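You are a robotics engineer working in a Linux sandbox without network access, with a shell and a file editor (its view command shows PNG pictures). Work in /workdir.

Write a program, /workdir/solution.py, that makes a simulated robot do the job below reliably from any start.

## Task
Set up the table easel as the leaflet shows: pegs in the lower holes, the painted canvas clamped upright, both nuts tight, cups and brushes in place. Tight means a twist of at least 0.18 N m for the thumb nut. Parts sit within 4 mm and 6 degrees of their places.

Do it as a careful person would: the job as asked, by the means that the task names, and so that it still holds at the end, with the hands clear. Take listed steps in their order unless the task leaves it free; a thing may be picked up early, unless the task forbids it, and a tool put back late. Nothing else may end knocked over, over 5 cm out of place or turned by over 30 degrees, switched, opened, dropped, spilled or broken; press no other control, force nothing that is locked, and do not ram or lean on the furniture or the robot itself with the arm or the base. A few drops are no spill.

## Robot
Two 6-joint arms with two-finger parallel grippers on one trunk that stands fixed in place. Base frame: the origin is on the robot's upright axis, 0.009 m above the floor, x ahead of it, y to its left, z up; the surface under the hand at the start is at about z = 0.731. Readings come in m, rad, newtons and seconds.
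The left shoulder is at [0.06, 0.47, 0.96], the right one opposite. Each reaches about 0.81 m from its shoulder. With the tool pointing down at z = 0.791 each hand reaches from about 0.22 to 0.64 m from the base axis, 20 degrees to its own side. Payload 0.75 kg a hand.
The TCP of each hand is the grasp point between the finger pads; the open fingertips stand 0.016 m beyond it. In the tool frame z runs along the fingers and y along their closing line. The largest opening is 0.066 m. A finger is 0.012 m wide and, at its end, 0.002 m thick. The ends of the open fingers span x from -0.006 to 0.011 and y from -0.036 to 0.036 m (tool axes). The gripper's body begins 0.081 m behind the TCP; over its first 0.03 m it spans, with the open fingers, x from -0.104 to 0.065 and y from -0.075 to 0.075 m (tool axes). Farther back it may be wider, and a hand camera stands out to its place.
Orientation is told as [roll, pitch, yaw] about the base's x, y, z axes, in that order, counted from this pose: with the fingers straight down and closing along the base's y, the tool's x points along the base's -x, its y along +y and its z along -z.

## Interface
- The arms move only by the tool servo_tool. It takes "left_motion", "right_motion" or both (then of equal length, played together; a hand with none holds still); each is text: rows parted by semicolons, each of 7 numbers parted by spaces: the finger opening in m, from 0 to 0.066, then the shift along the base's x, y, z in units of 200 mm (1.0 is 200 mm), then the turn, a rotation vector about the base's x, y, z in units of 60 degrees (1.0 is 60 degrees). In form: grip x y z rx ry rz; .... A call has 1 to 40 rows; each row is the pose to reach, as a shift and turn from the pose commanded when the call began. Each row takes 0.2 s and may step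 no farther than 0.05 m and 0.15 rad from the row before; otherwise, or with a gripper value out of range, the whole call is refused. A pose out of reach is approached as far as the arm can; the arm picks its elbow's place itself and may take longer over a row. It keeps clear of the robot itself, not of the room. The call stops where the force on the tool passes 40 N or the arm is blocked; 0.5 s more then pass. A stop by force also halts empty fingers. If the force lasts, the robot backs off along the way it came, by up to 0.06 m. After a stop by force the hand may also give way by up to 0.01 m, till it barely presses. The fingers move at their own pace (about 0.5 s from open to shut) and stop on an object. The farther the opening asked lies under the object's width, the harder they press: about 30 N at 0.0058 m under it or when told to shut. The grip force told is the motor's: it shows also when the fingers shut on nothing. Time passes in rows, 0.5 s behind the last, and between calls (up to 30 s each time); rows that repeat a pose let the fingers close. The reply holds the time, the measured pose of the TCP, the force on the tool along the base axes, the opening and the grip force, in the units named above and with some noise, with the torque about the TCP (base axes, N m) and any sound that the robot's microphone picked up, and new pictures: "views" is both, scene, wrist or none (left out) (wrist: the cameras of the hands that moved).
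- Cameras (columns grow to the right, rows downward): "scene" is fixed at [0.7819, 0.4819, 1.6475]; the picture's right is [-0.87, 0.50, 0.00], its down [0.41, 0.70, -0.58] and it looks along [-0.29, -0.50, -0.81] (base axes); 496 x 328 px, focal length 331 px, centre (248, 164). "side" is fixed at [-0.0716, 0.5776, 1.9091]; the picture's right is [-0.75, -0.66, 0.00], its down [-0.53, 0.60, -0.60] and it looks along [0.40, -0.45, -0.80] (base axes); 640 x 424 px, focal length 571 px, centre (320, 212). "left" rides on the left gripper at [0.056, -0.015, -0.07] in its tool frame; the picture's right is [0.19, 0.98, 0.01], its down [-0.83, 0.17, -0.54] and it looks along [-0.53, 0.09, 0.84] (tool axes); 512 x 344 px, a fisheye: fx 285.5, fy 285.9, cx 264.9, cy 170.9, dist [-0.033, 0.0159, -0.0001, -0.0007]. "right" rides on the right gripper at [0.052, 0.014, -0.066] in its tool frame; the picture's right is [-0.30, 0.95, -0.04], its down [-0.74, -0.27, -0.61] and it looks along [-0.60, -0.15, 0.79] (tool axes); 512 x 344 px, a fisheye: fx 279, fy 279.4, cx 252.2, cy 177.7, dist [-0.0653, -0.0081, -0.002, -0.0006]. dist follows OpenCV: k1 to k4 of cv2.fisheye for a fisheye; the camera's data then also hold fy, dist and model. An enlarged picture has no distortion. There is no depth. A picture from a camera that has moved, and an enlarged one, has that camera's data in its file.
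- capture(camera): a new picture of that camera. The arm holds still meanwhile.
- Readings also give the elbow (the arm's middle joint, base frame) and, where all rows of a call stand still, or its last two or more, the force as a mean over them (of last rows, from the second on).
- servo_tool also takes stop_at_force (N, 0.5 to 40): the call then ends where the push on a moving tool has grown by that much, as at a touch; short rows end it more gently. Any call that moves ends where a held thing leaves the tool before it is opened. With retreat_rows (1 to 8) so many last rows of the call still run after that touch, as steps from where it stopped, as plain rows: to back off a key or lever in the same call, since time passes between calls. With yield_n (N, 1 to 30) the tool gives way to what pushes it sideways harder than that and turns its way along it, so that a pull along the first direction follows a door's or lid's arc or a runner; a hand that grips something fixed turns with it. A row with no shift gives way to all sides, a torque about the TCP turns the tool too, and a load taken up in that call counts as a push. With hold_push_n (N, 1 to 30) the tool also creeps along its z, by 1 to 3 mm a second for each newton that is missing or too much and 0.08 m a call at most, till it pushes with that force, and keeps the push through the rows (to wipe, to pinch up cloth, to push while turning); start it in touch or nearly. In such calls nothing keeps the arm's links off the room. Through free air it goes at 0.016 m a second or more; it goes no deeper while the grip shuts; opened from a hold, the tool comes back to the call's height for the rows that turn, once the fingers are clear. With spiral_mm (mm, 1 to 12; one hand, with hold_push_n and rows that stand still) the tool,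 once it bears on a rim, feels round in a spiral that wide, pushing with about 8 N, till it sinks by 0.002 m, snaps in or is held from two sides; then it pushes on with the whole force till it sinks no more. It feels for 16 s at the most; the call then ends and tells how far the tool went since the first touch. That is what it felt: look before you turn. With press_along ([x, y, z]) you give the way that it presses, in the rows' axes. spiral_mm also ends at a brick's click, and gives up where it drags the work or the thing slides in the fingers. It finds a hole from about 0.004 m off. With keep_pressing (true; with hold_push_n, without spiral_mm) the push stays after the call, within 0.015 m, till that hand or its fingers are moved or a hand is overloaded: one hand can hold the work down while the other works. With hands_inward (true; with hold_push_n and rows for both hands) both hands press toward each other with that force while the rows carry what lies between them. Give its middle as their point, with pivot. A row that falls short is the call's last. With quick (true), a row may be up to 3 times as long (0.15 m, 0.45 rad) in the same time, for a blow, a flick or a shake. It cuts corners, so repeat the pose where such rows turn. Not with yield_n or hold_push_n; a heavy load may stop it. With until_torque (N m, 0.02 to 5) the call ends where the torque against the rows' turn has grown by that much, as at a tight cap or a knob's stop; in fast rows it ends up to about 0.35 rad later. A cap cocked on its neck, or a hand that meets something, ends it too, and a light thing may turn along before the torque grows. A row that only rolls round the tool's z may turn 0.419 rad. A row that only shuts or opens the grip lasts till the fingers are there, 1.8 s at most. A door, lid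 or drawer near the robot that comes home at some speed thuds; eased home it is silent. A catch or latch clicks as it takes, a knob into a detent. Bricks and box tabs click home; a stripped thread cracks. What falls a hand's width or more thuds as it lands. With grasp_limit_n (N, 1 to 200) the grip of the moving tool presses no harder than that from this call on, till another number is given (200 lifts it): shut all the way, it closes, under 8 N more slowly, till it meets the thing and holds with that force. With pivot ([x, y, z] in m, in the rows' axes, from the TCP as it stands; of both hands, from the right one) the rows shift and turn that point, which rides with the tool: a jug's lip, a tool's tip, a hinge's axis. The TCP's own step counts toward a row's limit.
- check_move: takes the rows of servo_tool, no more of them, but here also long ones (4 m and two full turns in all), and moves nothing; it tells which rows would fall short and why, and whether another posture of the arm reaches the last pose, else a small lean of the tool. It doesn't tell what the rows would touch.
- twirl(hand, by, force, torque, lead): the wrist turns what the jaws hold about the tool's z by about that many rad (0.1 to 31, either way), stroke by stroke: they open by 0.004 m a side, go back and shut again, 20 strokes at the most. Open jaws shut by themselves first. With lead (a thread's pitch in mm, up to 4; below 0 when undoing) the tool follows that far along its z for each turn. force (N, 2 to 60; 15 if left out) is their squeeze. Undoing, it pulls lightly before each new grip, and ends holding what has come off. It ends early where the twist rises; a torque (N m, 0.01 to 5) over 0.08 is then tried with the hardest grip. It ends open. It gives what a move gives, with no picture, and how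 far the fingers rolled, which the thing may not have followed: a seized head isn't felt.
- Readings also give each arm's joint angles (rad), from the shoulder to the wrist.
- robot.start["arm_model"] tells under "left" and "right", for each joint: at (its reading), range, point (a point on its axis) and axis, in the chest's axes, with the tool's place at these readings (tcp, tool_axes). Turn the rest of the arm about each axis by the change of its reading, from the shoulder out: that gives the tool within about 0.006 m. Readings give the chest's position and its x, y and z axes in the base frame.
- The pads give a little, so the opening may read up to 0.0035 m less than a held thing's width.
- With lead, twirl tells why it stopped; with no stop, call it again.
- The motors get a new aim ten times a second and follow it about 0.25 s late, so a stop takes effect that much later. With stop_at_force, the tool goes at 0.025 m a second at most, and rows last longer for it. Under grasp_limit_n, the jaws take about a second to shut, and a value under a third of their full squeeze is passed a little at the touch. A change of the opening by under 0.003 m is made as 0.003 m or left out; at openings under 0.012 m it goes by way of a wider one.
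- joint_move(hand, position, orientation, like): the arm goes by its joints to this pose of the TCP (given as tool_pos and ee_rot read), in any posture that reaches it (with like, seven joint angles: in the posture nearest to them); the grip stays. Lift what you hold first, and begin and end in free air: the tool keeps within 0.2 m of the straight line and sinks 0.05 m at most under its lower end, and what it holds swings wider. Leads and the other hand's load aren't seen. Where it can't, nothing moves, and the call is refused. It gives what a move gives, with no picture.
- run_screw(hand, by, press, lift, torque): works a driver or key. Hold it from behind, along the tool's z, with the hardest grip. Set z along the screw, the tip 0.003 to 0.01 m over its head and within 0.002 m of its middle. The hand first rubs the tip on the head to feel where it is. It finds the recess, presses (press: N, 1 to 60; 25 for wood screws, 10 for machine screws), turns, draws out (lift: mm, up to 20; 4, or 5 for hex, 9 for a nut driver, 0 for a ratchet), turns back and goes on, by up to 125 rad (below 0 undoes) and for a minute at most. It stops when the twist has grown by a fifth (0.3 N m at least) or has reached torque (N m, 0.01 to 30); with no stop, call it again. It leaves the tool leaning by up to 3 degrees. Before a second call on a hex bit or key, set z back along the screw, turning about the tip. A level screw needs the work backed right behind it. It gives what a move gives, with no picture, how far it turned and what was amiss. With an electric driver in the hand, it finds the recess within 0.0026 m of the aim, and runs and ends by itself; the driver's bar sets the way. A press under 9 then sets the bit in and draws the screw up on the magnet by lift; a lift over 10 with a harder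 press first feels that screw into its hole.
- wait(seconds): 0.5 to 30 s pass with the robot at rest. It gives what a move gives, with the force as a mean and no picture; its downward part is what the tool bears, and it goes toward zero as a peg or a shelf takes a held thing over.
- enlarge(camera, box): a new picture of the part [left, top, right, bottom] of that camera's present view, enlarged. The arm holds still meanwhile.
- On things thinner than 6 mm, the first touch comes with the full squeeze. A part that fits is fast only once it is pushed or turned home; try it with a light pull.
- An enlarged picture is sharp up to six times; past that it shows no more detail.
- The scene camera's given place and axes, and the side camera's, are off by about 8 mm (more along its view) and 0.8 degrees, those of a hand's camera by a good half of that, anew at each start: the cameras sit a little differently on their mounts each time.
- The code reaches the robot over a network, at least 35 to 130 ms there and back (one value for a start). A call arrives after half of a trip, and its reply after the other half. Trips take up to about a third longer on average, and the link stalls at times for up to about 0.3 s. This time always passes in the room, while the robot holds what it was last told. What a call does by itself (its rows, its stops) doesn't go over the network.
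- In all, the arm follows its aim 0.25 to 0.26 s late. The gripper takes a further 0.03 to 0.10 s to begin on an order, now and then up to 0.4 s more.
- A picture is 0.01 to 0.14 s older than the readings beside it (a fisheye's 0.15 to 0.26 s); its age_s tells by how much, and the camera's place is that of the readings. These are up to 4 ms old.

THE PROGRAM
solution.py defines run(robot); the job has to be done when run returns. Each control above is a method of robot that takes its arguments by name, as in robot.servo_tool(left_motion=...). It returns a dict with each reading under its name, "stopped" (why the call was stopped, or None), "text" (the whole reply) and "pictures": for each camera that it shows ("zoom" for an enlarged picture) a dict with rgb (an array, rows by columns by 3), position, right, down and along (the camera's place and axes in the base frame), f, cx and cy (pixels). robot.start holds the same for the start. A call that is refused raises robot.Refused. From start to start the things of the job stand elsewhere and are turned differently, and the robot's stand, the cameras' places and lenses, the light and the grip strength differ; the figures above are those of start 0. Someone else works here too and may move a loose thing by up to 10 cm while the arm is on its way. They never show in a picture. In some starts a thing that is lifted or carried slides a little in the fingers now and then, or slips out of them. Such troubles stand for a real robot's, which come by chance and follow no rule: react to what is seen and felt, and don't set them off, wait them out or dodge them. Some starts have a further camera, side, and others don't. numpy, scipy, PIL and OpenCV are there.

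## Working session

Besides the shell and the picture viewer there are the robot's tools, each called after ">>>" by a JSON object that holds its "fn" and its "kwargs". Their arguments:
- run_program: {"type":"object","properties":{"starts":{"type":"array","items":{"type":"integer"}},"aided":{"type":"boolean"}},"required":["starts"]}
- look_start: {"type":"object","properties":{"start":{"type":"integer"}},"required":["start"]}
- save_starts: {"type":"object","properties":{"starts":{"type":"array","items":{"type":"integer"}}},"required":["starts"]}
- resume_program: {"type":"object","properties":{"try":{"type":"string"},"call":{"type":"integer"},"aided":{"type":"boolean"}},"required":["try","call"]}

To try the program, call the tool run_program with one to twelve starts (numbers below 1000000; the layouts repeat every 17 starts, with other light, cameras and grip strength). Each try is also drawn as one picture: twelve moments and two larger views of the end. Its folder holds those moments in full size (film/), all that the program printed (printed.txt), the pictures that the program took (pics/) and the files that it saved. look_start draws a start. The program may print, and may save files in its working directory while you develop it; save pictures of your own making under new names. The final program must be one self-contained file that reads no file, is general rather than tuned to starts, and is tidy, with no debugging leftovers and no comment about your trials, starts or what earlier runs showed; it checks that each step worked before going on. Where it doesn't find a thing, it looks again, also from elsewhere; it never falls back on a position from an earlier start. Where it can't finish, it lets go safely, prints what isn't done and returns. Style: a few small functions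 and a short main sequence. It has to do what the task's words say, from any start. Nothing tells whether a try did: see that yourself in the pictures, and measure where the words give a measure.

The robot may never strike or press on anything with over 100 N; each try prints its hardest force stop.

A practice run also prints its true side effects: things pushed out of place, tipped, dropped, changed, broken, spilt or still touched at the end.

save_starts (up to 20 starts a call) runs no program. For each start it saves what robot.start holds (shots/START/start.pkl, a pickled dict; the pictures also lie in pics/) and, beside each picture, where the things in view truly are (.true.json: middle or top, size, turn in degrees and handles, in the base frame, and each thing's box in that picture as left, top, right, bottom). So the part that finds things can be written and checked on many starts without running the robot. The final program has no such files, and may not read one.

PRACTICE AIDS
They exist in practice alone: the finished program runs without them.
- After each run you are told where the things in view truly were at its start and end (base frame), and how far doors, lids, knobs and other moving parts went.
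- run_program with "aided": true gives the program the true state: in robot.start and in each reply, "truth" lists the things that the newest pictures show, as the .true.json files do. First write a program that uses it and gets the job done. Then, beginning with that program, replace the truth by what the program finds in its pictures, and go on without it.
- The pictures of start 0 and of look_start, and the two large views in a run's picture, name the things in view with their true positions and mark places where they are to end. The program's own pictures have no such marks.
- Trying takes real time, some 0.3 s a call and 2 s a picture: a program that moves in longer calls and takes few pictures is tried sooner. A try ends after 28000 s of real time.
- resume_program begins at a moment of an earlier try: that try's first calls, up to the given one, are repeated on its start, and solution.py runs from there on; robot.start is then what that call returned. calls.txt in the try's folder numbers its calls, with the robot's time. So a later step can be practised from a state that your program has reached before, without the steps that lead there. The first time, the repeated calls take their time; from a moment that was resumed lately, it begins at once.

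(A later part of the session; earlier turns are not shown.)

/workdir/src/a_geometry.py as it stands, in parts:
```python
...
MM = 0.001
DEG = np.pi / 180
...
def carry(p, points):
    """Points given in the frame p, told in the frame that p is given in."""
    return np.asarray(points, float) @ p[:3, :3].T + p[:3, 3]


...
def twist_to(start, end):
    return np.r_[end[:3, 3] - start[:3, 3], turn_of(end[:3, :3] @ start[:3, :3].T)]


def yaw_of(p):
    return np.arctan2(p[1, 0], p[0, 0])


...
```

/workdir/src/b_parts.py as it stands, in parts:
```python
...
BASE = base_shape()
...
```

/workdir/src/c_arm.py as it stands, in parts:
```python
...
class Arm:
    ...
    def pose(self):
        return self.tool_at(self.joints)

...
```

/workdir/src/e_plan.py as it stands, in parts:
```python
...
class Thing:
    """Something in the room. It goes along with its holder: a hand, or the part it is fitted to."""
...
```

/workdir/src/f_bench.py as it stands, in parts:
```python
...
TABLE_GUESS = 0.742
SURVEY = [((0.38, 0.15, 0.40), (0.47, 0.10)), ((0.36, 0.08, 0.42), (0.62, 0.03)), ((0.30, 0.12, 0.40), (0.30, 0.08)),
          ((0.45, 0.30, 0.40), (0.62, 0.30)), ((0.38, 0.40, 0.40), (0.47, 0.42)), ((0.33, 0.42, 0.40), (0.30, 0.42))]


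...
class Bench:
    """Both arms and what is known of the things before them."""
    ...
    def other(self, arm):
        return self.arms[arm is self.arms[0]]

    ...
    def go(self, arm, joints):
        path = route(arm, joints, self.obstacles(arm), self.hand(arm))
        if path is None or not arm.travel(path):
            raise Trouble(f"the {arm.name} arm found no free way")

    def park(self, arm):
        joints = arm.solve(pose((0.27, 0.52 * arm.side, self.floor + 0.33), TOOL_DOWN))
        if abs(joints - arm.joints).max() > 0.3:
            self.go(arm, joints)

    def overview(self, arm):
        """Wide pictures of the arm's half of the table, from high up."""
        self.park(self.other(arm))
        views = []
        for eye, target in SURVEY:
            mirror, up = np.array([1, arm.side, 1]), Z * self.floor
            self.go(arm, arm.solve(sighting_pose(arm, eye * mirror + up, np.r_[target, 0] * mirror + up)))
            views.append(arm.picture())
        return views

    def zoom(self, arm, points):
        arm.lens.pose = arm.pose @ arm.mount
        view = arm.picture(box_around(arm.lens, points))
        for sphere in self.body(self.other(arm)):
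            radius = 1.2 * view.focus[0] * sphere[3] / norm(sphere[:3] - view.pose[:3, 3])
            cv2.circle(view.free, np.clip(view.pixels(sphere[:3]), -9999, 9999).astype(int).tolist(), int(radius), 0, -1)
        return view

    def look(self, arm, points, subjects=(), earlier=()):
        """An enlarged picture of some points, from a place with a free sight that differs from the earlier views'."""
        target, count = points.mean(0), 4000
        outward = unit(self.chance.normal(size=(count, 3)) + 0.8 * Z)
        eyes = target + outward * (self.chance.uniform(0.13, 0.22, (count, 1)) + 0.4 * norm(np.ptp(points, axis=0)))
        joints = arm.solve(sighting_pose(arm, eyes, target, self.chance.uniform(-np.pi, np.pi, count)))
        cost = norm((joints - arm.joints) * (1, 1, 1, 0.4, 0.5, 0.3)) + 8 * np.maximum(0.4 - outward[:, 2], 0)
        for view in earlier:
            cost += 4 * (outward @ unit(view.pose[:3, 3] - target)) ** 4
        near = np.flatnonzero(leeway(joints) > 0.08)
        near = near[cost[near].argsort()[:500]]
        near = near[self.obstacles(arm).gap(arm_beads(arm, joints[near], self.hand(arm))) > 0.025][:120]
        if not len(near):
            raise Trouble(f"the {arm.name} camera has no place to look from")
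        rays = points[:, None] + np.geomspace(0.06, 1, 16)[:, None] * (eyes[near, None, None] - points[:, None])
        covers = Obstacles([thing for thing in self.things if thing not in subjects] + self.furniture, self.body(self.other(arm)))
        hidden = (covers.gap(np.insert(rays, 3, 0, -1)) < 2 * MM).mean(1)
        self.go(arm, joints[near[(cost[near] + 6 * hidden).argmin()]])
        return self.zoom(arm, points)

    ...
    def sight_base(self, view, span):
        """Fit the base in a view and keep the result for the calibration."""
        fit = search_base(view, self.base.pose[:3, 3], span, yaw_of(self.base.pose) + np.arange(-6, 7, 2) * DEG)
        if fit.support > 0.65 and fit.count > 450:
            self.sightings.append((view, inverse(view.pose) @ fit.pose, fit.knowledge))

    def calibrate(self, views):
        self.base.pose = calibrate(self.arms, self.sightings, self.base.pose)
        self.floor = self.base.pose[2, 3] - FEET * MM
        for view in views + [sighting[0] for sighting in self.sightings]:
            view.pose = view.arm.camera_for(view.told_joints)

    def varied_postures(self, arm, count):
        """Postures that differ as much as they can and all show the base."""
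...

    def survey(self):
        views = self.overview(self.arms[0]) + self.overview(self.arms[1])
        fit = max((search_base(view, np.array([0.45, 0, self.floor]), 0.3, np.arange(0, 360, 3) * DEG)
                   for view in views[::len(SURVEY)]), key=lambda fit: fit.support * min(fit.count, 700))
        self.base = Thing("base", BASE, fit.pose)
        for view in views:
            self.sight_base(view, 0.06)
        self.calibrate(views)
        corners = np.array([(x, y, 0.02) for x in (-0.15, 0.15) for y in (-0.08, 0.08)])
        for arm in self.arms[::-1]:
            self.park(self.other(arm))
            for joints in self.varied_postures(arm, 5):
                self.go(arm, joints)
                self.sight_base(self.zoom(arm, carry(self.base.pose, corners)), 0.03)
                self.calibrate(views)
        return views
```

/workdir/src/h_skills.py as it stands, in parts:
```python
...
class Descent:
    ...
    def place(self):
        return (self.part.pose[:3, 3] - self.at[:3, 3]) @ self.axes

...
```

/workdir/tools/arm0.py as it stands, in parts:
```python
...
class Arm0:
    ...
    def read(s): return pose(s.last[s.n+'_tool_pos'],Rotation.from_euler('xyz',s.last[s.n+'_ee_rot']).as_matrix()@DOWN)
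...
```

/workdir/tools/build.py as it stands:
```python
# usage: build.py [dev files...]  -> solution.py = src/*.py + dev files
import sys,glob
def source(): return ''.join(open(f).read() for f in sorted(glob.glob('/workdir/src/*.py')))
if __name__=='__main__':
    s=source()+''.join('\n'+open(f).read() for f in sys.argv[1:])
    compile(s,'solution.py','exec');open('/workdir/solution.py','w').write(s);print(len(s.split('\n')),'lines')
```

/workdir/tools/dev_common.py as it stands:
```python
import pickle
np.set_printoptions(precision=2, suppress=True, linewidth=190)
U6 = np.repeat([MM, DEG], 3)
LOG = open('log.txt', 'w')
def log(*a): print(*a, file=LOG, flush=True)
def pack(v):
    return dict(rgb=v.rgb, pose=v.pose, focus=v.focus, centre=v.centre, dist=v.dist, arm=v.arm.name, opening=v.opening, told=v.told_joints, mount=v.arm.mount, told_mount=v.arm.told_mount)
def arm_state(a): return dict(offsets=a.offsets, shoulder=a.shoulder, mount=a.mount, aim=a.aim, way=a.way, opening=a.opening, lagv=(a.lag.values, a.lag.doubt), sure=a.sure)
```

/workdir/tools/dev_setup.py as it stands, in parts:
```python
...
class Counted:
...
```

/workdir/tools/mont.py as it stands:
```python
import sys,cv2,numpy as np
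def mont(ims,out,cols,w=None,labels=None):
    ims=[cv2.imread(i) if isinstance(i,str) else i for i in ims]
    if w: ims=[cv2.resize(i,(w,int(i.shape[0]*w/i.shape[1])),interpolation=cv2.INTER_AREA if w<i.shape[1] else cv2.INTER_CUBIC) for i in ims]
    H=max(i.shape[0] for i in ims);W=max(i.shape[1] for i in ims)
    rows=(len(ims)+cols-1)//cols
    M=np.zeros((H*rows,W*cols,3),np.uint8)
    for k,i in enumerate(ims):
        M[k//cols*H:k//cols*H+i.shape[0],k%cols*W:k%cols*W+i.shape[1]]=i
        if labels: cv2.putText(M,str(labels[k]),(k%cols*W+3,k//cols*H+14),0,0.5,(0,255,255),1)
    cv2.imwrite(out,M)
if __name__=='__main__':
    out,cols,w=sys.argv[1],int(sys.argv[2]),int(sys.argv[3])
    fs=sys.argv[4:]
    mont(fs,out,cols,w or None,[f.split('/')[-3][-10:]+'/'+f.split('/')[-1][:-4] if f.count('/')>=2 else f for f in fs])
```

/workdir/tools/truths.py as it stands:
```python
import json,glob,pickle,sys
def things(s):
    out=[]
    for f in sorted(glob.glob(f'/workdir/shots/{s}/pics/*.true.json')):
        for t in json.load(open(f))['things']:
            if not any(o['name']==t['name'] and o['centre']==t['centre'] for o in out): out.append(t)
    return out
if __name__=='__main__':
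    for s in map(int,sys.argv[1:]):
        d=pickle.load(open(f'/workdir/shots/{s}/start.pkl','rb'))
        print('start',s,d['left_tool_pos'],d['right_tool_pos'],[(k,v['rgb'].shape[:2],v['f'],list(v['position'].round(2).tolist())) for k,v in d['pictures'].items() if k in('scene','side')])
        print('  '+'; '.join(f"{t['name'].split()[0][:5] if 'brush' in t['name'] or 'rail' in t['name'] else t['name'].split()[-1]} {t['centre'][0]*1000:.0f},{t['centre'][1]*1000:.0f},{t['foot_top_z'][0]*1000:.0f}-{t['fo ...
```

View /workdir/start0/pics/000_side.png

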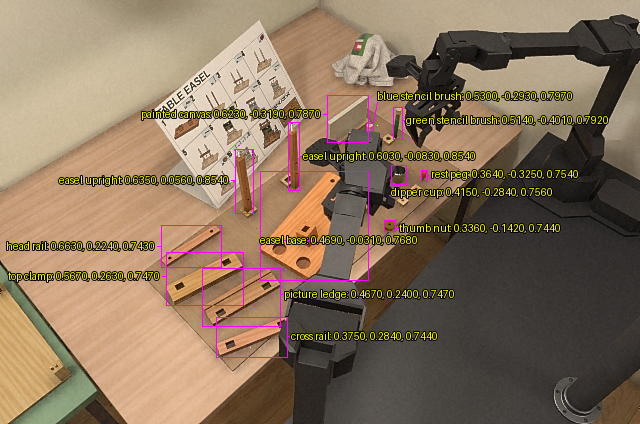

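```bash
cd /workdir && python tools/truths.py $(seq 0 16) | cut -c1-900; ls runs/033_start0 runs/020_start2; cat shots/0/pics/000_side.true.json | head -60
```

```text
start 0 [0.2763, 0.0829, 1.0609] [0.305, -0.1785, 1.0772] [('scene', (328, 496), 331.4, [0.78, 0.48, 1.65]), ('side', (424, 640), 570.9, [-0.07, 0.58, 1.91])]
  base 469,-31,737-799 y-83; upright 635,56,737-972 y87; peg 364,-325,737-771 y-155; upright 603,-83,737-972 y98; peg 355,12,737-771 y116; cross 375,284,737-751 y65; ledge 467,240,737-758 y76; clamp 567,263,737-757 y-106; head 663,224,737-749 y-98; canvas 623,-319,737-837 y87; cup 415,-284,737-775 y107; cup 499,-517,731-769 y-92; blue 530,-293,737-858 y-135; green 514,-401,737-848 y-108; yello 503,-238,737-838 y-61; nut 336,-142,737-752 y-28
start 1 [0.3501, 0.0334, 0.9851] [0.3772, -0.4561, 1.0557] [('scene', (328, 496), 322.0, [0.61, 0.61, 1.43]), ('side', (424, 640), 582.5, [0.16, 1.19, 1.86])]
  base 466,-111,746-809 y-100; upright 633,-15,746-981 y88; peg 344,-102,746-780 y-111; upright 627,-155,746-981 y88; peg 488,-358,746-780 y-129; cross 379,175,746-760 y88; ledge 453,174,746-767 y76; clamp 574,167,746-766 y91; head 647,174,746-758 y-78; canvas 628,-390,746-846 y88; cup 441,-288,746-784 y114; cup 396,-554,740-778 y34; blue 531,-430,746-867 y90; green 531,-321,746-857 y120; yello 504,-392,746-847 y-60; nut 389,-398,746-761 y12
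start 2 [0.2646, 0.1164, 1.087] [0.3151, -0.1588, 1.0359] [('scene', (328, 496), 318.6, [0.11, 0.83, 1.39]), ('side', (424, 640), 582.5, [0.15, -0.0, 1.82])]
  base 408,69,736-799 y-87; upright 566,175,736-971 y94; peg 553,-152,736-770 y-166; upright 576,35,736-971 y-89; peg 312,-53,736-770 y40; cross 257,412,736-750 y-89; ledge 383,350,736-757 y87; clamp 476,368,736-756 y81; head 576,388,736-748 y62; canvas 601,-199,736-836 y94; cup 318,-275,736-774 y47; cup 355,-318,736-774 y149; blue 491,-295,736-857 y-172; green 493,-167,736-847 y110; yello 501,-205,736-837 y105; nut 587,-300,736-751 y-1
start 3 [0.3465, 0.0616, 0.9905] [0.3282, -0.2593, 1.1212] [('scene', (328, 496), 320.5, [0.9, 0.58, 1.44]), ('side', (424, 640), 479.3, [0.23, 0.1, 1.83])]
  base 416,-30,751-814 y-93; upright 598,81,751-986 y85; peg 305,-33,751-785 y102; upright 587,-59,751-986 y85; peg 286,-228,751-785 y96; cross 341,265,751-765 y66; ledge 445,237,751-772 y100; clamp 533,221,751-771 y83; head 617,339,751-763 y154; canvas 578,-294,751-851 y85; cup 351,-268,751-789 y-24; cup 420,-451,745-783 y-45; blue 478,-286,751-872 y-66; green 483,-221,751-862 y-146; yello 451,-360,751-852 y47; nut 414,-275,751-766 y-113
start 4 [0.3382, 0.1018, 1.0431] [0.262, -0.1216, 1.0676] [('scene', (328, 496), 337.2, [0.08, 0.73, 1.37]), ('side', (424, 640), 517.8, [0.96, -0.38, 1.54])]
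  base 417,66,751-813 y-83; upright 565,190,751-986 y80; peg 324,-67,751-785 y-16; upright 586,52,751-986 y103; peg 464,-142,751-785 y-51; cross 275,289,751-765 y-96; ledge 470,360,751-772 y-69; clamp 368,324,751-771 y86; head 581,395,751-763 y-14; canvas 627,-210,751-851 y95; cup 450,-186,751-789 y-147; cup 534,-340,751-789 y-142; blue 526,-305,751-872 y147; green 526,-132,751-862 y49; yello 508,-237,751-852 y49; nut 572,-212,751-766 y-111
start 5 [0.2868, -0.0094, 0.981] [0.4225, -0.3808, 1.0251] [('scene', (328, 496), 375.8, [0.71, -0.62, 1.57]), ('side', (424, 640), 394.0, [0.3, 0.55, 1.57])]
  base 369,-55,743-805 y-95; upright 558,25,743-978 y85; peg 463,-303,743-777 y-159; upright 546,-115,743-978 y85; peg 577,-359,737-771 y-66; cross 297,244,743-757 y85; ledge 410,234,743-764 y88; clamp 492,226,743-763 y81; head 582,149,743-755 y56; canvas 537,-350,743-843 y85; cup 327,-250,743-781 y24; cup 362,-452,743-781 y143; blue 410,-400,743-864 y41; green 433,-367,743-854 y142; yello 443,-277,743-844 y68; nut 259,-349,743-758 y21
start 6 [0.3499, 0.0366, 0.9789] [0.3547, -0.2183, 1.0031] [('scene', (328, 496), 377.2, [0.71, -0.56, 1.68]), ('side', (424, 640), 505.7, [0.1, -0.48, 1.68])]
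  base 456,-51,740-803 y78; upright 631,79,740-975 y86; peg 535,-260,740-774 y90; upright 619,-60,740-975 y85; peg 369,-223,740-774 y99; cross 361,251,740-754 y84; ledge 451,269,740-761 y78; clamp 555,270,740-760 y-82; head 644,275,740-752 y91; canvas 609,-295,740-840 y85; cup 419,-250,740-779 y-107; cup 458,-471,734-773 y-64; blue 500,-326,740-861 y17; green 509,-287,740-851 y-66; yello 515,-222,740-841 y-64; nut 619,-404,740-755 y-27
start 7 [0.2857, 0.0323, 1.0395] [0.2964, -0.1921, 1.0941] [('scene', (328, 496), 450.6, [0.76, 1.01, 1.53]), ('side', (424, 640), 582.5, [-0.93, 1.16, 2.14])]
  base 373,-8,740-803 y-87; upright 572,103,740-975 y88; peg 594,-341,740-774 y-36; upright 567,-37,740-975 y88; peg 334,-288,740-774 y-79; cross 310,292,740-754 y86; ledge 402,280,740-761 y83; clamp 485,259,740-760 y93; head 575,267,740-752 y101; canvas 568,-272,740-840 y88; cup 262,-61,732-783 y-17 T20; cup 423,-391,740-778 y-89; blue 453,-247,740-861 y-156; green 470,-203,740-851 y160; yello 465,-333,740-841 y52; nut 259,-396,733-752 y-125 T7
start 8 [0.2863, -0.0215, 0.9886] [0.3936, -0.3531, 1.0338] [('scene', (328, 496), 450.6, [0.08, 0.92, 2.16]), ('side', (424, 640), 570.2, [0.79, 0.62, 1.87])]
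  base 424,-158,750-812 y-72; upright 576,-32,750-985 y87; peg 284,-70,750-784 y-51; upright 569,-172,750-985 y-96; peg 499,-415,750-784 y-54; cross 302,176,750-764 y86; ledge 425,164,750-771 y81; clamp 517,159,750-770 y-82; head 595,209,750-762 y132; canvas 568,-407,750-850 y87; cup 285,-118,750-788 y32; cup 367,-482,750-788 y-72; blue 468,-402,750-871 y85; green 449,-330,750-861 y-77; yello 465,-467,750-851 y-9; nut 285,-283,750-765 y-3
start 9 [0.2799, 0.0675, 1.0601] [0.2949, -0.1949, 1.1011] [('scene', (328, 496), 321.4, [0.18, 0.68, 1.43]), ('side', (424, 640), 463.5, [0.9, -0.48, 1.49])]
  base 399,24,736-799 y-77; upright 561,131,736-971 y110; peg 304,-15,736-770 y-107; upright 593,-9,736-971 y91; peg 311,-134,736-770 y-20; cross 336,283,736-750 y-87; ledge 400,285,736-757 y99; clamp 493,308,736-756 y-91; head 592,231,736-748 y-65; canvas 609,-244,736-836 y91; cup 304,-97,736-774 y-127; cup 543,-347,736-774 y-154; blue 511,-312,736-857 y-157; green 514,-267,736-847 y-139; yello 508,-203,736-837 y144; nut 456,-161,736-751 y-68
start 10 [0.3501, 0.0311, 0.9785] [0.2987, -0.1891, 1.1016] [('scene', (328, 496), 361.3, [0.21, -0.58, 1.57]), ('side', (424, 640), 452.1, [0.86, -0.44, 1.57])]
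  base 416,-8,740-802 y-88; upright 581,99,740-975 y-84; peg 493,-237,740-774 y52; upright 569,-37,740-975 y100; peg 306,-231,734-768 y-9; cross 305,254,740-754 y-93; ledge 487,246,740-761 y110; clamp 377,248,740-760 y-93; head 562,278,740-752 y96; canvas 631,-273,740-840 y96; cup 444,-286,740-778 y-112; cup 586,-357,740-778 y-108; blue 539,-348,740-861 y111; green 527,-308,740-851 y158; yello 525,-219,740-841 y69; nut 325,-333,729-760 y-5 T37
start 11 [0.3483, 0.0511, 1.008] [0.4423, -0.3673, 1.0507] [('scene', (328, 496), 314.9, [0.82, 0.44, 1.58]), ('side', (424, 640), 582.5, [-0.47, 0.63, 2.11])]
  base 390,-57,742-804 y-87; upright 581,-12,742-977 y78; peg 247,-331,736-770 y107; upright 575,-155,742-977 y-90; peg 260,-363,742-776 y64; cross 365,249,742-756 y73; ledge 648,227,742-763 y-147; clamp 509,199,742-762 y-115; head 461,221,742-754 y64; canvas 560,-360,742-842 y83; cup 385,-245,742-780 y139; cup 498,-415,742-780 y-47; blue 461,-348,742-863 y18; green 453,-413,742-853 y41; yello 473,-259,742-843 y-147; nut 403,-340,742-757 y176
start 12 [0.3434, 0.0782, 0.979] [0.3154, -0.2748, 1.0948] [('scene', (328, 496), 337.6, [0.76, 0.65, 1.4]), ('side', (424, 640), 401.3, [0.32, 0.18, 1.79])]
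  base 391,-45,740-802 y107; upright 617,47,740-975 y92; peg 472,-289,740-774 y6; upright 593,-110,740-975 y88; peg 324,-233,740-774 y-167; cross 354,242,740-754 y-100; ledge 440,248,740-761 y-95; clamp 552,205,740-760 y106; head 673,262,734-756 y23 T4; canvas 622,-328,740-840 y89; cup 564,-297,740-778 y-42; cup 594,-427,740-778 y-91; blue 501,-319,740-861 y25; green 512,-283,740-851 y172; yello 522,-413,740-841 y-123; nut 308,-328,728-759 y-51 T30
start 13 [0.3247, 0.139, 1.0475] [0.329, -0.1253, 1.0117] [('scene', (328, 496), 306.6, [0.32, 0.85, 1.46]), ('side', (424, 640), 582.5, [0.04, -0.45, 1.57])]
  base 417,55,750-812 y-87; upright 590,172,750-985 y95; peg 301,-315,744-778 y178; upright 594,32,750-985 y92; peg 307,-31,750-784 y-35; cross 324,426,750-764 y-109; ledge 390,337,750-771 y-110; clamp 489,376,750-770 y-96; head 604,392,750-762 y-89; canvas 611,-203,750-850 y92; cup 463,-169,750-788 y134; cup 455,-246,750-788 y-80; blue 494,-252,750-871 y154; green 511,-206,750-861 y-156; yello 509,-141,750-851 y-44; nut 552,-182,750-765 y-35
start 14 [0.3503, 0.0339, 1.0196] [0.321, -0.2682, 1.1267] [('scene', (328, 496), 305.1, [0.66, 0.6, 1.5]), ('side', (424, 640), 507.7, [0.22, 0.79, 1.11])]
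  base 423,-110,755-818 y97; upright 552,20,755-990 y90; peg 271,-335,755-789 y-55; upright 552,-120,755-990 y90; peg 283,-422,755-789 y64; cross 327,224,755-769 y86; ledge 402,194,755-776 y91; clamp 475,216,755-775 y98; head 581,284,755-767 y-148; canvas 562,-355,755-855 y90; cup 296,-238,755-793 y70; cup 350,-536,749-787 y12; blue 442,-434,755-876 y-14; green 484,-350,755-866 y41; yello 462,-290,755-856 y90; nut 284,-154,755-770 y24
start 15 [0.3474, 0.0554, 0.9902] [0.3135, -0.2757, 1.0846] [('scene', (328, 496), 450.6, [-0.35, 0.8, 2.18]), ('side', (424, 640), 414.1, [0.77, 0.72, 1.4])]
  base 428,-25,751-814 y-77; upright 600,100,751-986 y96; peg 336,-110,751-785 y-2; upright 613,-39,751-986 y96; peg 357,-273,751-785 y49; cross 291,297,751-765 y-67; ledge 385,238,751-772 y94; clamp 489,256,751-771 y122; head 592,388,751-763 y10; canvas 644,-273,751-851 y95; cup 316,-177,744-792 y-15 T15; cup 591,-321,751-789 y102; blue 550,-346,751-872 y-106; green 519,-236,751-862 y-168; yello 544,-282,751-852 y-39; nut 350,-435,744-763 y18 T7
start 16 [0.2824, 0.0572, 1.0492] [0.337, -0.2919, 1.0631] [('scene', (328, 496), 330.2, [0.85, 0.6, 1.38]), ('side', (424, 640), 582.5, [-0.15, 0.84, 2.18])]
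  base 415,-43,754-816 y-84; upright 587,71,754-989 y70; peg 585,-305,754-788 y-160; upright 576,-97,754-989 y83; peg 259,-335,754-788 y-52; cross 366,220,754-768 y65; ledge 450,255,754-775 y79; clamp 549,227,754-774 y86; head 633,242,754-766 y-117; canvas 556,-332,754-854 y83; cup 370,-247,754-792 y-118; cup 501,-359,754-792 y-139; blue 458,-356,754-875 y-180; green 470,-300,754-865 y129; yello 459,-231,754-855 y109; nut 296,-55,754-769 y-112
runs/020_start2:
calls.txt
film
film.png
log.txt
pics
printed.txt
solution.py
survey.pkl

runs/033_start0:
calls.txt
film
film.png
log.txt
pics
printed.txt
solution.py
state_done9.pkl
state_k0.pkl
state_k1.pkl
state_k2.pkl
state_k3.pkl
state_k4.pkl
v001_<module>_nut.jpg
v002_<module>_nut.jpg
v003_<module>_nut.jpg
v004_<module>_nut.jpg
v005_<module>_nut.jpg
v006_inspect_nut.jpg
{"time_s": 0.0, "things": [{"name": "easel base", "centre": [0.469, -0.031, 0.768], "size": [0.296, 0.15, 0.062], "yaw": -83.0, "tilt": 0, "foot_top_z": [0.737, 0.799], "box": [260, 171, 368, 280]}, {"name": "easel upright", "centre": [0.635, 0.056, 0.854], "size": [0.018, 0.014, 0.235], "yaw": 87.0, "tilt": 0, "foot_top_z": [0.737, 0.972], "box": [235, 149, 253, 213]}, {"name": "rest peg", "centre": [0.364, -0.325, 0.754], "size": [0.014, 0.014, 0.034], "yaw": -155.0, "tilt": 0, "foot_top_z": [0.737, 0.771], "box": [421, 170, 427, 181]}, {"name": "easel upright", "centre": [0.603, -0.083, 0.854], "size": [0.018, 0.014, 0.235], "yaw": 98.0, "tilt": 0, "foot_top_z": [0.737, 0.972], "box": [288, 122, 299, 190]}, {"name": "rest peg", "centre": [0.355, 0.012, 0.754], "size": [0.014, 0.014, 0.034], "yaw": 116.0, "tilt": 0, "foot_top_z": [0.737, 0.771]}, {"name": "cross rail", "centre": [0.375, 0.284, 0.744], "size": [0.176, 0.028, 0.014], "yaw": 65.0, "tilt": 0, "foot_top_z":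 [0.737, 0.751], "box": [216, 317, 287, 357]}, {"name": "picture ledge", "centre": [0.467, 0.24, 0.747], "size": [0.176, 0.048, 0.021], "yaw": 76.0, "tilt": 0, "foot_top_z": [0.737, 0.758], "box": [202, 268, 280, 326]}, {"name": "top clamp", "centre": [0.567, 0.263, 0.747], "size": [0.176, 0.045, 0.02], "yaw": -106.0, "tilt": 0, "foot_top_z": [0.737, 0.757], "box": [166, 252, 243, 305]}, {"name": "head rail", "centre": [0.663, 0.224, 0.743], "size": [0.156, 0.022, 0.012], "yaw": -98.0, "tilt": 0, "foot_top_z": [0.737, 0.749], "box": [161, 225, 221, 267]}, {"name": "painted canvas", "centre": [0.623, -0.319, 0.787], "size": [0.15, 0.012, 0.1], "yaw": 87.0, "tilt": 0, "foot_top_z": [0.737, 0.837], "box": [327, 95, 368, 142]}, {"name": "dipper cup", "centre": [0.415, -0.284, 0.756], "size": [0.036, 0.034, 0.038], "yaw": 107.0, "tilt": 0, "foot_top_z": [0.737, 0.775], "box": [391, 165, 406, 184]}, {"name": "dipper cup", "centre": [0.499, -0.517, 0.75], "size": [0.036, 0.034, 0.038], "yaw": -92.0, "tilt": 0, "foot_top_z": [0.731, 0.769]}, {"name": "blue stencil brush", "centre": [0.53, -0.293, 0.797], "size": [0.017, 0.017, 0.121], "yaw": -135.0, "tilt": 0, "foot_top_z": [0.737, 0.858], "box": [366, 123, 373, 131]}, {"name": "green stencil brush", "centre": [0.514, -0.401, 0.792], "size": [0.014, 0.014, 0.111], "yaw": -108.0, "tilt": 0, "foot_top_z": [0.737, 0.848], "box": [393, 107, 402, 139]}, {"name": "yellow stencil brush", "centre": [0.503, -0.238, 0.787], "size": [0.012, 0.012, 0.101], "yaw": -61.0, "tilt": 0, "foot_top_z": [0.737, 0.838]}, {"name": "thumb nut", "centre": [0.336, -0.142, 0.744], "size": [0.027, 0.027, 0.015], "yaw": -28.0, "tilt": 0, "foot_top_z": [0.737, 0.752], "box": [384, 220, 395, 231]}]}
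```

```bash
cd /workdir && cat > tmp/v1.py <<'E'
exec(open('/workdir/tools/lib.py').read())
S=pickle.load(open('runs/020_start15/survey.pkl','rb'))
ims=[d['rgb'][...,::-1] for d in S['views']]
cv2.imwrite('tmp/m.png',np.vstack([np.hstack(ims[i:i+3]) for i in range(0,12,3)]))
E
python tmp/v1.py
```

```text
(no output)
```

View /workdir/tmp/m.png

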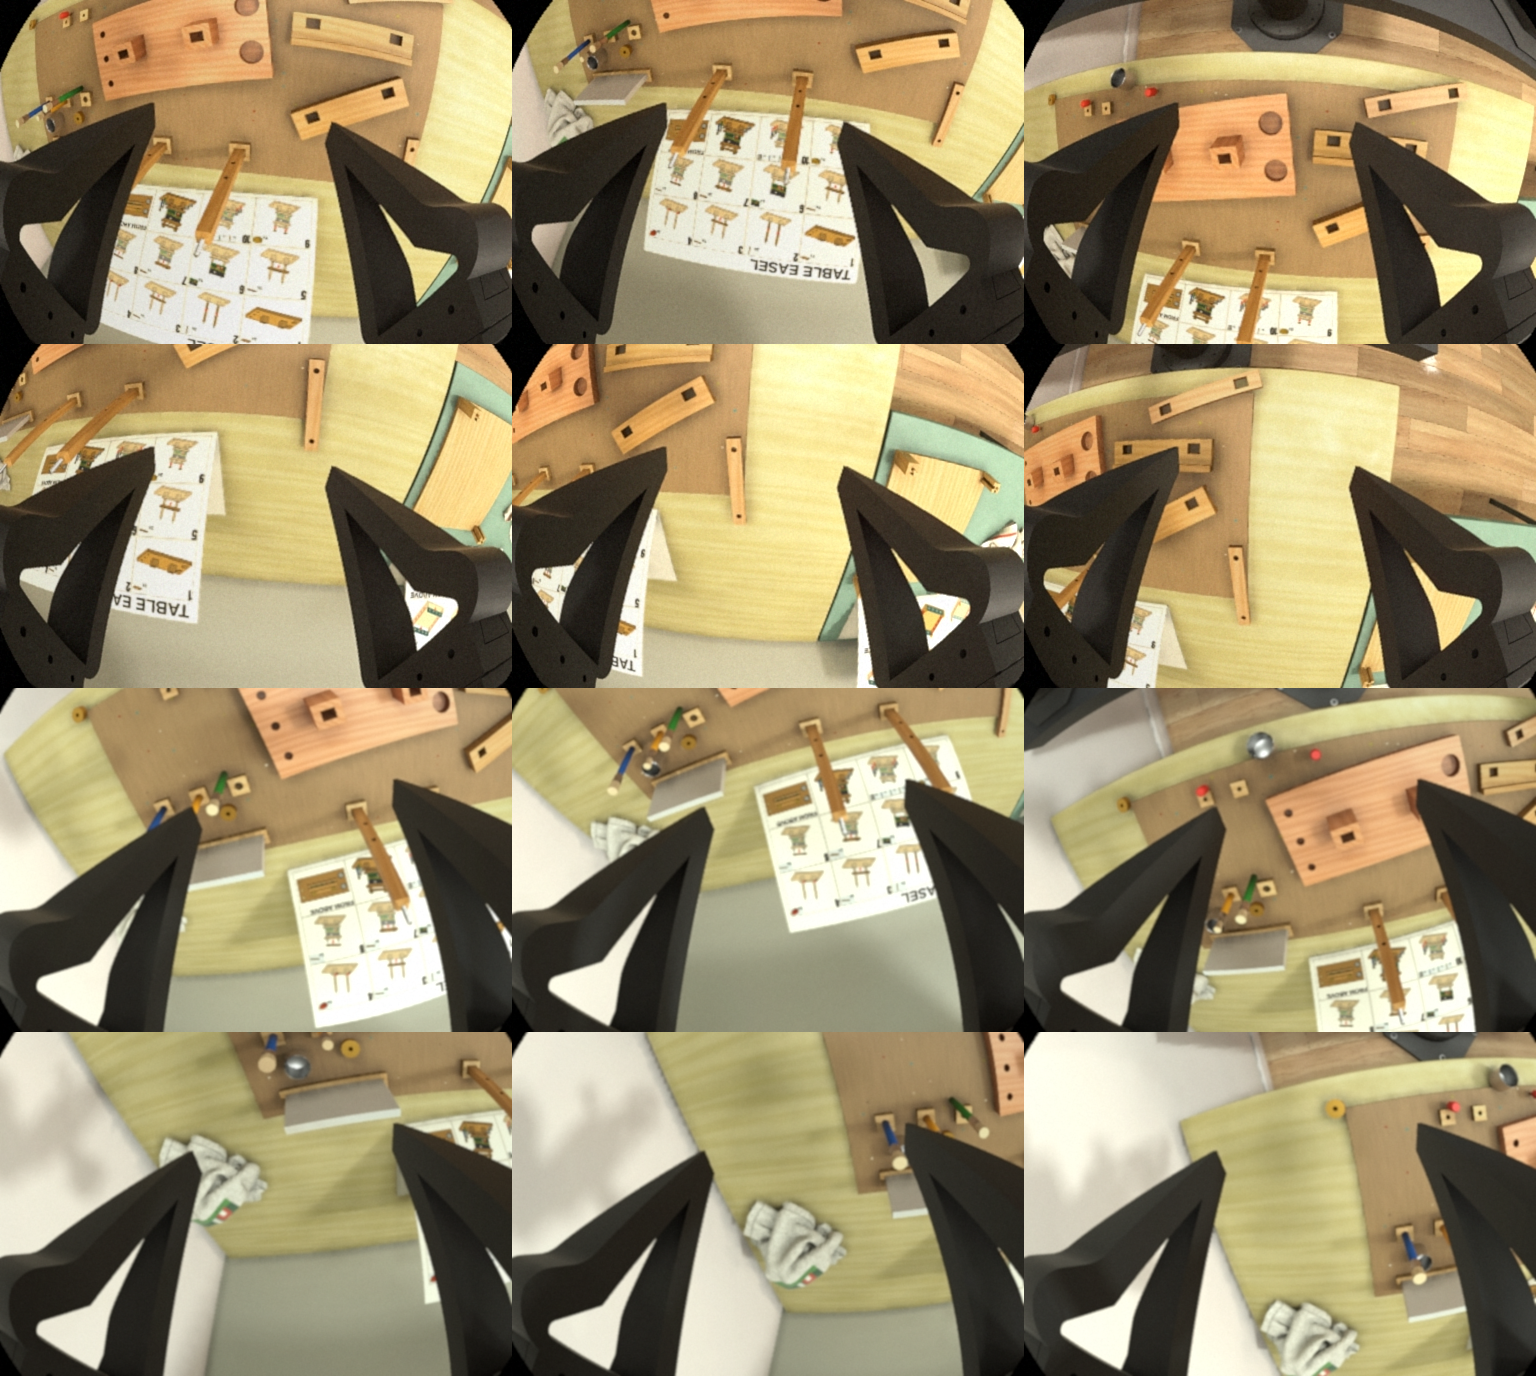

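>>> {"fn": "save_starts", "kwargs": {"starts": [17,34,24,41,27,44,29,46,32,49]}}

```text
shots/17: start.pkl, pics/000_scene.true.json, pics/000_right.true.json, pics/000_left.true.json, pics/000_side.true.json
shots/34: start.pkl, pics/000_scene.true.json, pics/000_right.true.json, pics/000_left.true.json, pics/000_side.true.json
shots/24: start.pkl, pics/000_scene.true.json, pics/000_right.true.json, pics/000_left.true.json, pics/000_side.true.json
shots/41: start.pkl, pics/000_scene.true.json, pics/000_right.true.json, pics/000_left.true.json, pics/000_side.true.json
shots/27: start.pkl, pics/000_scene.true.json, pics/000_right.true.json, pics/000_left.true.json, pics/000_side.true.json
shots/44: start.pkl, pics/000_scene.true.json, pics/000_right.true.json, pics/000_left.true.json, pics/000_side.true.json
shots/29: start.pkl, pics/000_scene.true.json, pics/000_right.true.json, pics/000_left.true.json, pics/000_side.true.json
shots/46: start.pkl, pics/000_scene.true.json, pics/000_right.true.json, pics/000_left.true.json, pics/000_side.true.json
shots/32: start.pkl, pics/000_scene.true.json, pics/000_right.true.json, pics/000_left.true.json, pics/000_side.true.json
shots/49: start.pkl, pics/000_scene.true.json, pics/000_right.true.json, pics/000_left.true.json, pics/000_side.true.json
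```

```bash
cd /workdir && python tools/truths.py 17 34 24 41 27 29 32 | cut -c1-900; python - <<'E'
import pickle
S=pickle.load(open('/workdir/runs/020_start15/survey.pkl','rb'))
for v,f,k in S['sight']: print(v['rgb'].shape, v['focus'])
E
```

```text
start 17 [0.3356, 0.1079, 1.0049] [0.3855, -0.2746, 1.0369] [('scene', (328, 496), 331.6, [0.8, 0.37, 1.71]), ('side', (424, 640), 535.1, [0.18, -0.54, 1.71])]
  base 469,-31,737-799 y-83; upright 635,56,737-972 y87; peg 364,-325,737-771 y-155; upright 603,-83,737-972 y98; peg 355,12,737-771 y116; cross 375,284,737-751 y65; ledge 467,240,737-758 y76; clamp 567,263,737-757 y-106; head 663,224,737-749 y-98; canvas 623,-319,737-837 y87; cup 415,-284,737-775 y107; cup 499,-517,731-769 y-92; blue 530,-293,737-858 y-135; green 514,-401,737-848 y-108; yello 503,-238,737-838 y-61; nut 336,-142,737-752 y-28
start 34 [0.3377, 0.1017, 0.9767] [0.3614, -0.2082, 1.0007] [('scene', (328, 496), 345.1, [0.62, 0.72, 1.43]), ('side', (424, 640), 531.2, [0.2, -0.56, 1.71])]
  base 469,-31,737-799 y-83; upright 635,56,737-972 y87; peg 364,-325,737-771 y-155; upright 603,-83,737-972 y98; peg 355,12,737-771 y116; cross 375,284,737-751 y65; ledge 467,240,737-758 y76; clamp 567,263,737-757 y-106; head 663,224,737-749 y-98; canvas 623,-319,737-837 y87; cup 415,-284,737-775 y107; cup 499,-517,731-769 y-92; blue 530,-293,737-858 y-135; green 514,-401,737-848 y-108; yello 503,-238,737-838 y-61; nut 336,-142,737-752 y-28
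start 24 [0.2776, 0.0775, 1.0581] [0.294, -0.196, 1.0929] [('scene', (328, 496), 369.2, [0.82, -0.51, 1.55]), ('side', (424, 640), 459.7, [0.17, -0.48, 1.66])]
  base 373,-8,740-803 y-87; upright 572,103,740-975 y88; peg 594,-341,740-774 y-36; upright 567,-37,740-975 y88; peg 334,-288,740-774 y-79; cross 310,292,740-754 y86; ledge 402,280,740-761 y83; clamp 485,259,740-760 y93; head 575,267,740-752 y101; canvas 568,-272,740-840 y88; cup 262,-61,732-783 y-17 T20; cup 423,-391,740-778 y-89; blue 453,-247,740-861 y-156; green 470,-203,740-851 y160; yello 465,-333,740-841 y52; nut 259,-396,733-752 y-125 T7
start 41 [0.3422, 0.0819, 1.0096] [0.3474, -0.232, 1.086] [('scene', (328, 496), 322.0, [0.72, 0.42, 1.64]), ('side', (424, 640), 559.0, [-0.0, 0.62, 1.92])]
  base 373,-8,740-803 y-87; upright 572,103,740-975 y88; upright 567,-37,740-975 y88; peg 334,-288,740-774 y-79; cross 310,292,740-754 y86; ledge 402,280,740-761 y83; clamp 485,258,740-760 y93; head 575,266,740-752 y101; canvas 568,-272,740-840 y88; cup 262,-61,732-783 y-17 T20; cup 422,-391,740-778 y-89; blue 453,-247,740-861 y-156; green 470,-204,740-851 y160; yello 465,-333,740-841 y52; nut 259,-396,733-752 y-125 T7; nut 274,-269,740-755 y-17
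start 27 [0.3436, 0.0781, 1.0235] [0.3413, -0.2401, 1.0296] [('scene', (328, 496), 299.0, [0.26, 0.65, 1.47]), ('side', (424, 640), 582.5, [0.61, 1.25, 1.94])]
  base 416,-8,740-802 y-88; upright 581,99,740-975 y-84; peg 493,-237,740-774 y52; upright 569,-37,740-975 y100; peg 306,-231,734-768 y-9; cross 305,254,740-754 y-93; ledge 487,246,740-761 y110; clamp 377,248,740-760 y-93; head 562,278,740-752 y96; canvas 631,-273,740-840 y96; cup 444,-286,740-778 y-112; cup 586,-357,740-778 y-108; blue 539,-348,740-861 y111; green 527,-308,740-851 y158; yello 525,-219,740-841 y69; nut 325,-333,729-760 y-5 T37
start 29 [0.3477, 0.0557, 1.0144] [0.3147, -0.2757, 1.089] [('scene', (328, 496), 337.7, [0.4, 0.72, 1.37]), ('side', (424, 640), 442.6, [0.67, -0.52, 1.66])]
  base 391,-45,740-802 y107; upright 617,47,740-975 y92; peg 472,-289,740-774 y6; upright 593,-110,740-975 y88; peg 324,-233,740-774 y-167; cross 354,242,740-754 y-100; ledge 440,248,740-761 y-95; clamp 552,205,740-760 y106; head 673,262,734-756 y23 T4; canvas 622,-328,740-840 y89; cup 564,-297,740-778 y-42; cup 594,-427,740-778 y-91; blue 501,-319,740-861 y25; green 512,-283,740-851 y172; yello 522,-413,740-841 y-123; nut 308,-328,728-759 y-51 T30
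start 32 [0.2855, 0.039, 1.0561] [0.3486, -0.2289, 1.0519] [('scene', (328, 496), 354.0, [0.3, -0.56, 1.7]), ('side', (424, 640), 386.3, [0.6, 0.53, 1.68])]
  base 428,-25,751-814 y-77; upright 600,100,751-986 y96; peg 336,-110,751-785 y-2; upright 613,-39,751-986 y96; peg 357,-273,751-785 y49; cross 291,297,751-765 y-67; ledge 385,238,751-772 y94; clamp 489,256,751-771 y122; head 592,388,751-763 y10; canvas 644,-273,751-851 y95; cup 316,-177,744-792 y-15 T15; cup 591,-321,751-789 y102; blue 550,-346,751-872 y-106; green 519,-236,751-862 y-168; yello 544,-282,751-852 y-39; nut 350,-435,744-763 y18 T7
(344, 512, 3) [281.6 282. ]
(344, 512, 3) [270.5 270.9]
(512, 512, 3) [351.3 351.3]
(512, 512, 3) [361.1 361.1]
(512, 512, 3) [380.1 380.1]
(512, 512, 3) [295.1 295.1]
(512, 512, 3) [572.9 572.9]
(512, 512, 3) [561.2 561.2]
(512, 512, 3) [436.1 436.1]
(512, 512, 3) [366.8 366.8]
(512, 512, 3) [396.6 396.6]
(512, 512, 3) [362.8 362.8]
```

```bash
cd /workdir && python - <<'E'
import re
p='src/f_bench.py'; s=open(p).read()
s=s.replace('''SURVEY = [((0.38, 0.15, 0.40), (0.47, 0.10)), ((0.36, 0.08, 0.42), (0.62, 0.03)), ((0.30, 0.12, 0.40), (0.30, 0.08)),
          ((0.45, 0.30, 0.40), (0.62, 0.30)), ((0.38, 0.40, 0.40), (0.47, 0.42)), ((0.33, 0.42, 0.40), (0.30, 0.42))]
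''','''OVERVIEWS = [((0.36, 0.10, 0.42), (0.40, 0.0)), ((0.30, 0.08, 0.40), (0.33, -0.03)), ((0.38, 0.16, 0.40), (0.46, 0.03))]
''')
s=s.replace('''        """Wide pictures of the arm's half of the table, from high up."""''','''        """Wide pictures of the middle of the table, from high up."""''').replace("in SURVEY:","in OVERVIEWS:")
s=s.replace("def look(self, arm, points, subjects=(), earlier=()):","def look(self, arm, points, subjects=(), earlier=(), steep=0.4):").replace("8 * np.maximum(0.4 - outward[:, 2], 0)","8 * np.maximum(steep - outward[:, 2], 0) / (1.4 - steep)")
s=s.replace("fit.support > 0.65 and fit.count > 450","fit.support > 0.62 and fit.count > 330")
i=s.index("    def survey(self):")
s=s[:i]+'''    def survey(self):
        """Find the base, and calibrate the arms by looking at it from many sides."""
        views = self.overview(self.arms[0]) + self.overview(self.arms[1])
        fit = max((search_base(view, np.array([0.45, 0, self.floor]), 0.25, np.arange(0, 360, 3) * DEG)
                   for view in views[::2]), key=lambda fit: fit.support ** 2 * min(fit.count, 600))
        self.base = Thing("base", BASE, fit.pose)
        for view in views:
            self.sight_base(view, 0.06)
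        self.calibrate()
        corners = np.array([(x, y, 0.02) for x in (-0.15, 0.15) for y in (-0.08, 0.08)])
        for arm in self.arms[::-1]:
            self.park(self.other(arm))
            for joints in self.varied_postures(arm, 5):
                self.go(arm, joints)
                self.sight_base(self.zoom(arm, carry(self.base.pose, corners)), 0.03)
                self.calibrate()

    def scan(self, places):
        """Overlapping pictures of the table round some places, from above."""
        views = []
        for x, y in sorted(places, key=lambda place: place[1]):
            arm = self.arms[int(y < 0)]
            self.park(self.other(arm))
            square = np.array([(x + dx, y + dy, self.floor) for dx in (-0.1, 0.1) for dy in (-0.1, 0.1)])
            views.append(self.look(arm, square, self.things + self.furniture, views[-1:], steep=0.93))
        return views
'''
s=s.replace('''    def calibrate(self, views):''','''    def calibrate(self):''').replace("for view in views + [sighting[0] for sighting in self.sightings]:","for view, _, _ in self.sightings:")
open(p,'w').write(s)
E
cat > tmp/e3.py <<'E'
_sb = search_base
def search_base(*a):
    f = _sb(*a); log('search_base', round(f.support, 2), f.count, f.pose[:3, 3] / MM, yaw_of(f.pose) / DEG); return f
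def run(robot):
    t0 = time.time()
    R = Counted(robot); b = Bench(R)
    b.survey()
    E = np.array([twist_to(b.base.pose, v.pose @ f) / U6 for v, f, k in b.sightings]); log(E)
    print('survey', round(time.time() - t0), 's; sightings', len(b.sightings), 'rms', np.sqrt((E ** 2).mean(0)))
    y0 = b.base.pose[1, 3]
    views = b.scan([(x, y0 + y) for x in (.31, .46, .61) for y in np.linspace(-.45, .45, 7)])
    pickle.dump(dict(call=R.n, views=[pack(v) for v in views], sight=[(pack(v), f, k) for v, f, k in b.sightings], base=b.base.pose, arms=[arm_state(a) for a in b.arms], truth=robot.start.get('truth')), open('survey.pkl', 'wb'))
E
python tools/build.py tools/dev_common.py tools/dev_setup.py tmp/e3.py
```

```text
1558 lines
```

>>> {"fn": "run_program", "kwargs": {"starts": [24,32], "aided": true}}

```text
start 24: the program crashed; ended at 136 s after 68 calls; force stops 0; side effects: none; picture: runs/035_start24/film.png
truly, at the start (base frame, m): easel base middle [0.373, -0.008, 0.771], turned -87.0 degrees; easel upright middle [0.572, 0.103, 0.858], turned 88.0 degrees; rest peg middle [0.594, -0.341, 0.757], turned -36.0 degrees; easel upright middle [0.567, -0.037, 0.858], turned 88.0 degrees; rest peg middle [0.334, -0.288, 0.757], turned -79.0 degrees; cross rail middle [0.31, 0.292, 0.747], turned 86.0 degrees; picture ledge middle [0.402, 0.28, 0.751], turned 83.0 degrees; top clamp middle [0.485, 0.259, 0.75], turned 93.0 degrees; head rail middle [0.575, 0.267, 0.746], turned 101.0 degrees; painted canvas middle [0.568, -0.272, 0.79], turned 88.0 degrees; dipper cup middle [0.262, -0.061, 0.757], turned -17.0 degrees; dipper cup middle [0.423, -0.391, 0.759], turned -89.0 degrees; blue stencil brush middle [0.453, -0.247, 0.801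], turned -156.0 degrees; green stencil brush middle [0.47, -0.203, 0.796], turned 160.0 degrees; yellow stencil brush middle [0.465, -0.333, 0.791], turned 52.0 degrees; thumb nut middle [0.259, -0.396, 0.742], turned -125.0 degrees
truly, at the end (base frame, m): easel base middle [0.373, -0.008, 0.771], turned -87.0 degrees; easel upright middle [0.572, 0.103, 0.858], turned 88.0 degrees; rest peg middle [0.594, -0.341, 0.757], turned -36.0 degrees; easel upright middle [0.567, -0.037, 0.858], turned 88.0 degrees; rest peg middle [0.334, -0.288, 0.757], turned -79.0 degrees; cross rail middle [0.31, 0.292, 0.747], turned 86.0 degrees; picture ledge middle [0.402, 0.28, 0.751], turned 83.0 degrees; top clamp middle [0.485, 0.259, 0.75], turned 93.0 degrees; head rail middle [0.575, 0.267, 0.746], turned 101.0 degrees; painted canvas middle [0.568, -0.272, 0.79], turned 88.0 degrees; dipper cup middle [0.262, -0.061, 0.757], turned -17.0 degrees; dipper cup middle [0.423, -0.391, 0.759], turned -89.0 degrees; blue stencil brush middle [0.453, -0.247, 0.801], turned -156.0 degrees; green stencil brush middle [0.47, -0.203, 0.796], turned 160.0 degrees; yellow stencil brush middle [0.465, -0.333, 0.791], turned 52.0 degrees; thumb nut middle [0.259, -0.396, 0.742], turned -125.0 degrees
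survey 91 s; sightings 15 rms [0.14 0.08 0.34 0.04 0.13 0.01]
Traceback (most recent call last):
  File "solution.py", line 1556, in run
    views = b.scan([(x, y0 + y) for x in (.31, .46, .61) for y in np.linspace(-.45, .45, 7)])
  File "solution.py", line 1297, in scan
    views.append(self.look(arm, square, self.things + self.furniture, views[-1:], steep=0.93))
                 ~~~~~~~~~^^^^^^^^^^^^^^^^^^^^^^^^^^^^^^^^^^^^^^^^^^^^^^^^^^^^^^^^^^^^^^^^^^^
  File "solution.py", line 1197, in look
    raise Trouble(f"the {arm.name} camera has no place to look from")
<run_path>.Trouble: the right camera has no place to look from

start 32: the program crashed; ended at 136 s after 66 calls; force stops 0; side effects: none; picture: runs/035_start32/film.png
truly, at the start (base frame, m): easel base middle [0.428, -0.025, 0.783], turned -77.0 degrees; easel upright middle [0.6, 0.1, 0.869], turned 96.0 degrees; rest peg middle [0.336, -0.11, 0.768], turned -2.0 degrees; easel upright middle [0.613, -0.039, 0.869], turned 96.0 degrees; rest peg middle [0.357, -0.273, 0.768], turned 49.0 degrees; cross rail middle [0.291, 0.297, 0.758], turned -67.0 degrees; picture ledge middle [0.385, 0.238, 0.762], turned 94.0 degrees; top clamp middle [0.489, 0.256, 0.761], turned 122.0 degrees; head rail middle [0.592, 0.388, 0.757], turned 10.0 degrees; painted canvas middle [0.644, -0.273, 0.801], turned 95.0 degrees; dipper cup middle [0.316, -0.177, 0.768], turned -15.0 degrees; dipper cup middle [0.591, -0.321, 0.77], turned 102.0 degrees; blue stencil brush middle [0.55, -0.346, 0.812], turned -106.0 degrees; green stencil brush middle [0.519, -0.236, 0.807], turned -168.0 degrees; yellow stencil brush middle [0.544, -0.282, 0.802], turned -39.0 degrees; thumb nut middle [0.35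, -0.435, 0.754], turned 18.0 degrees
truly, at the end (base frame, m): easel base middle [0.428, -0.025, 0.783], turned -77.0 degrees; easel upright middle [0.6, 0.1, 0.869], turned 96.0 degrees; rest peg middle [0.336, -0.11, 0.768], turned -2.0 degrees; easel upright middle [0.613, -0.039, 0.869], turned 96.0 degrees; rest peg middle [0.357, -0.273, 0.768], turned 49.0 degrees; cross rail middle [0.291, 0.297, 0.758], turned -67.0 degrees; picture ledge middle [0.385, 0.238, 0.762], turned 94.0 degrees; top clamp middle [0.489, 0.256, 0.761], turned 122.0 degrees; head rail middle [0.592, 0.388, 0.757], turned 10.0 degrees; painted canvas middle [0.644, -0.273, 0.801], turned 95.0 degrees; dipper cup middle [0.316, -0.177, 0.768], turned -15.0 degrees; dipper cup middle [0.591, -0.321, 0.77], turned 102.0 degrees; blue stencil brush middle [0.55, -0.346, 0.812], turned -106.0 degrees; green stencil brush middle [0.519, -0.236, 0.807], turned -168.0 degrees; yellow stencil brush middle [0.544, -0.282, 0.802], turned -39.0 degrees; thumb nut middle [0.35, -0.435, 0.754], turned 18.0 degrees
survey 95 s; sightings 16 rms [0.19 0.24 0.34 0.13 0.25 0.05]
Traceback (most recent call last):
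  File "solution.py", line 1556, in run
    views = b.scan([(x, y0 + y) for x in (.31, .46, .61) for y in np.linspace(-.45, .45, 7)])
  File "solution.py", line 1297, in scan
    views.append(self.look(arm, square, self.things + self.furniture, views[-1:], steep=0.93))
                 ~~~~~~~~~^^^^^^^^^^^^^^^^^^^^^^^^^^^^^^^^^^^^^^^^^^^^^^^^^^^^^^^^^^^^^^^^^^^
  File "solution.py", line 1197, in look
    raise Trouble(f"the {arm.name} camera has no place to look from")
<run_path>.Trouble: the right camera has no place to look from
```

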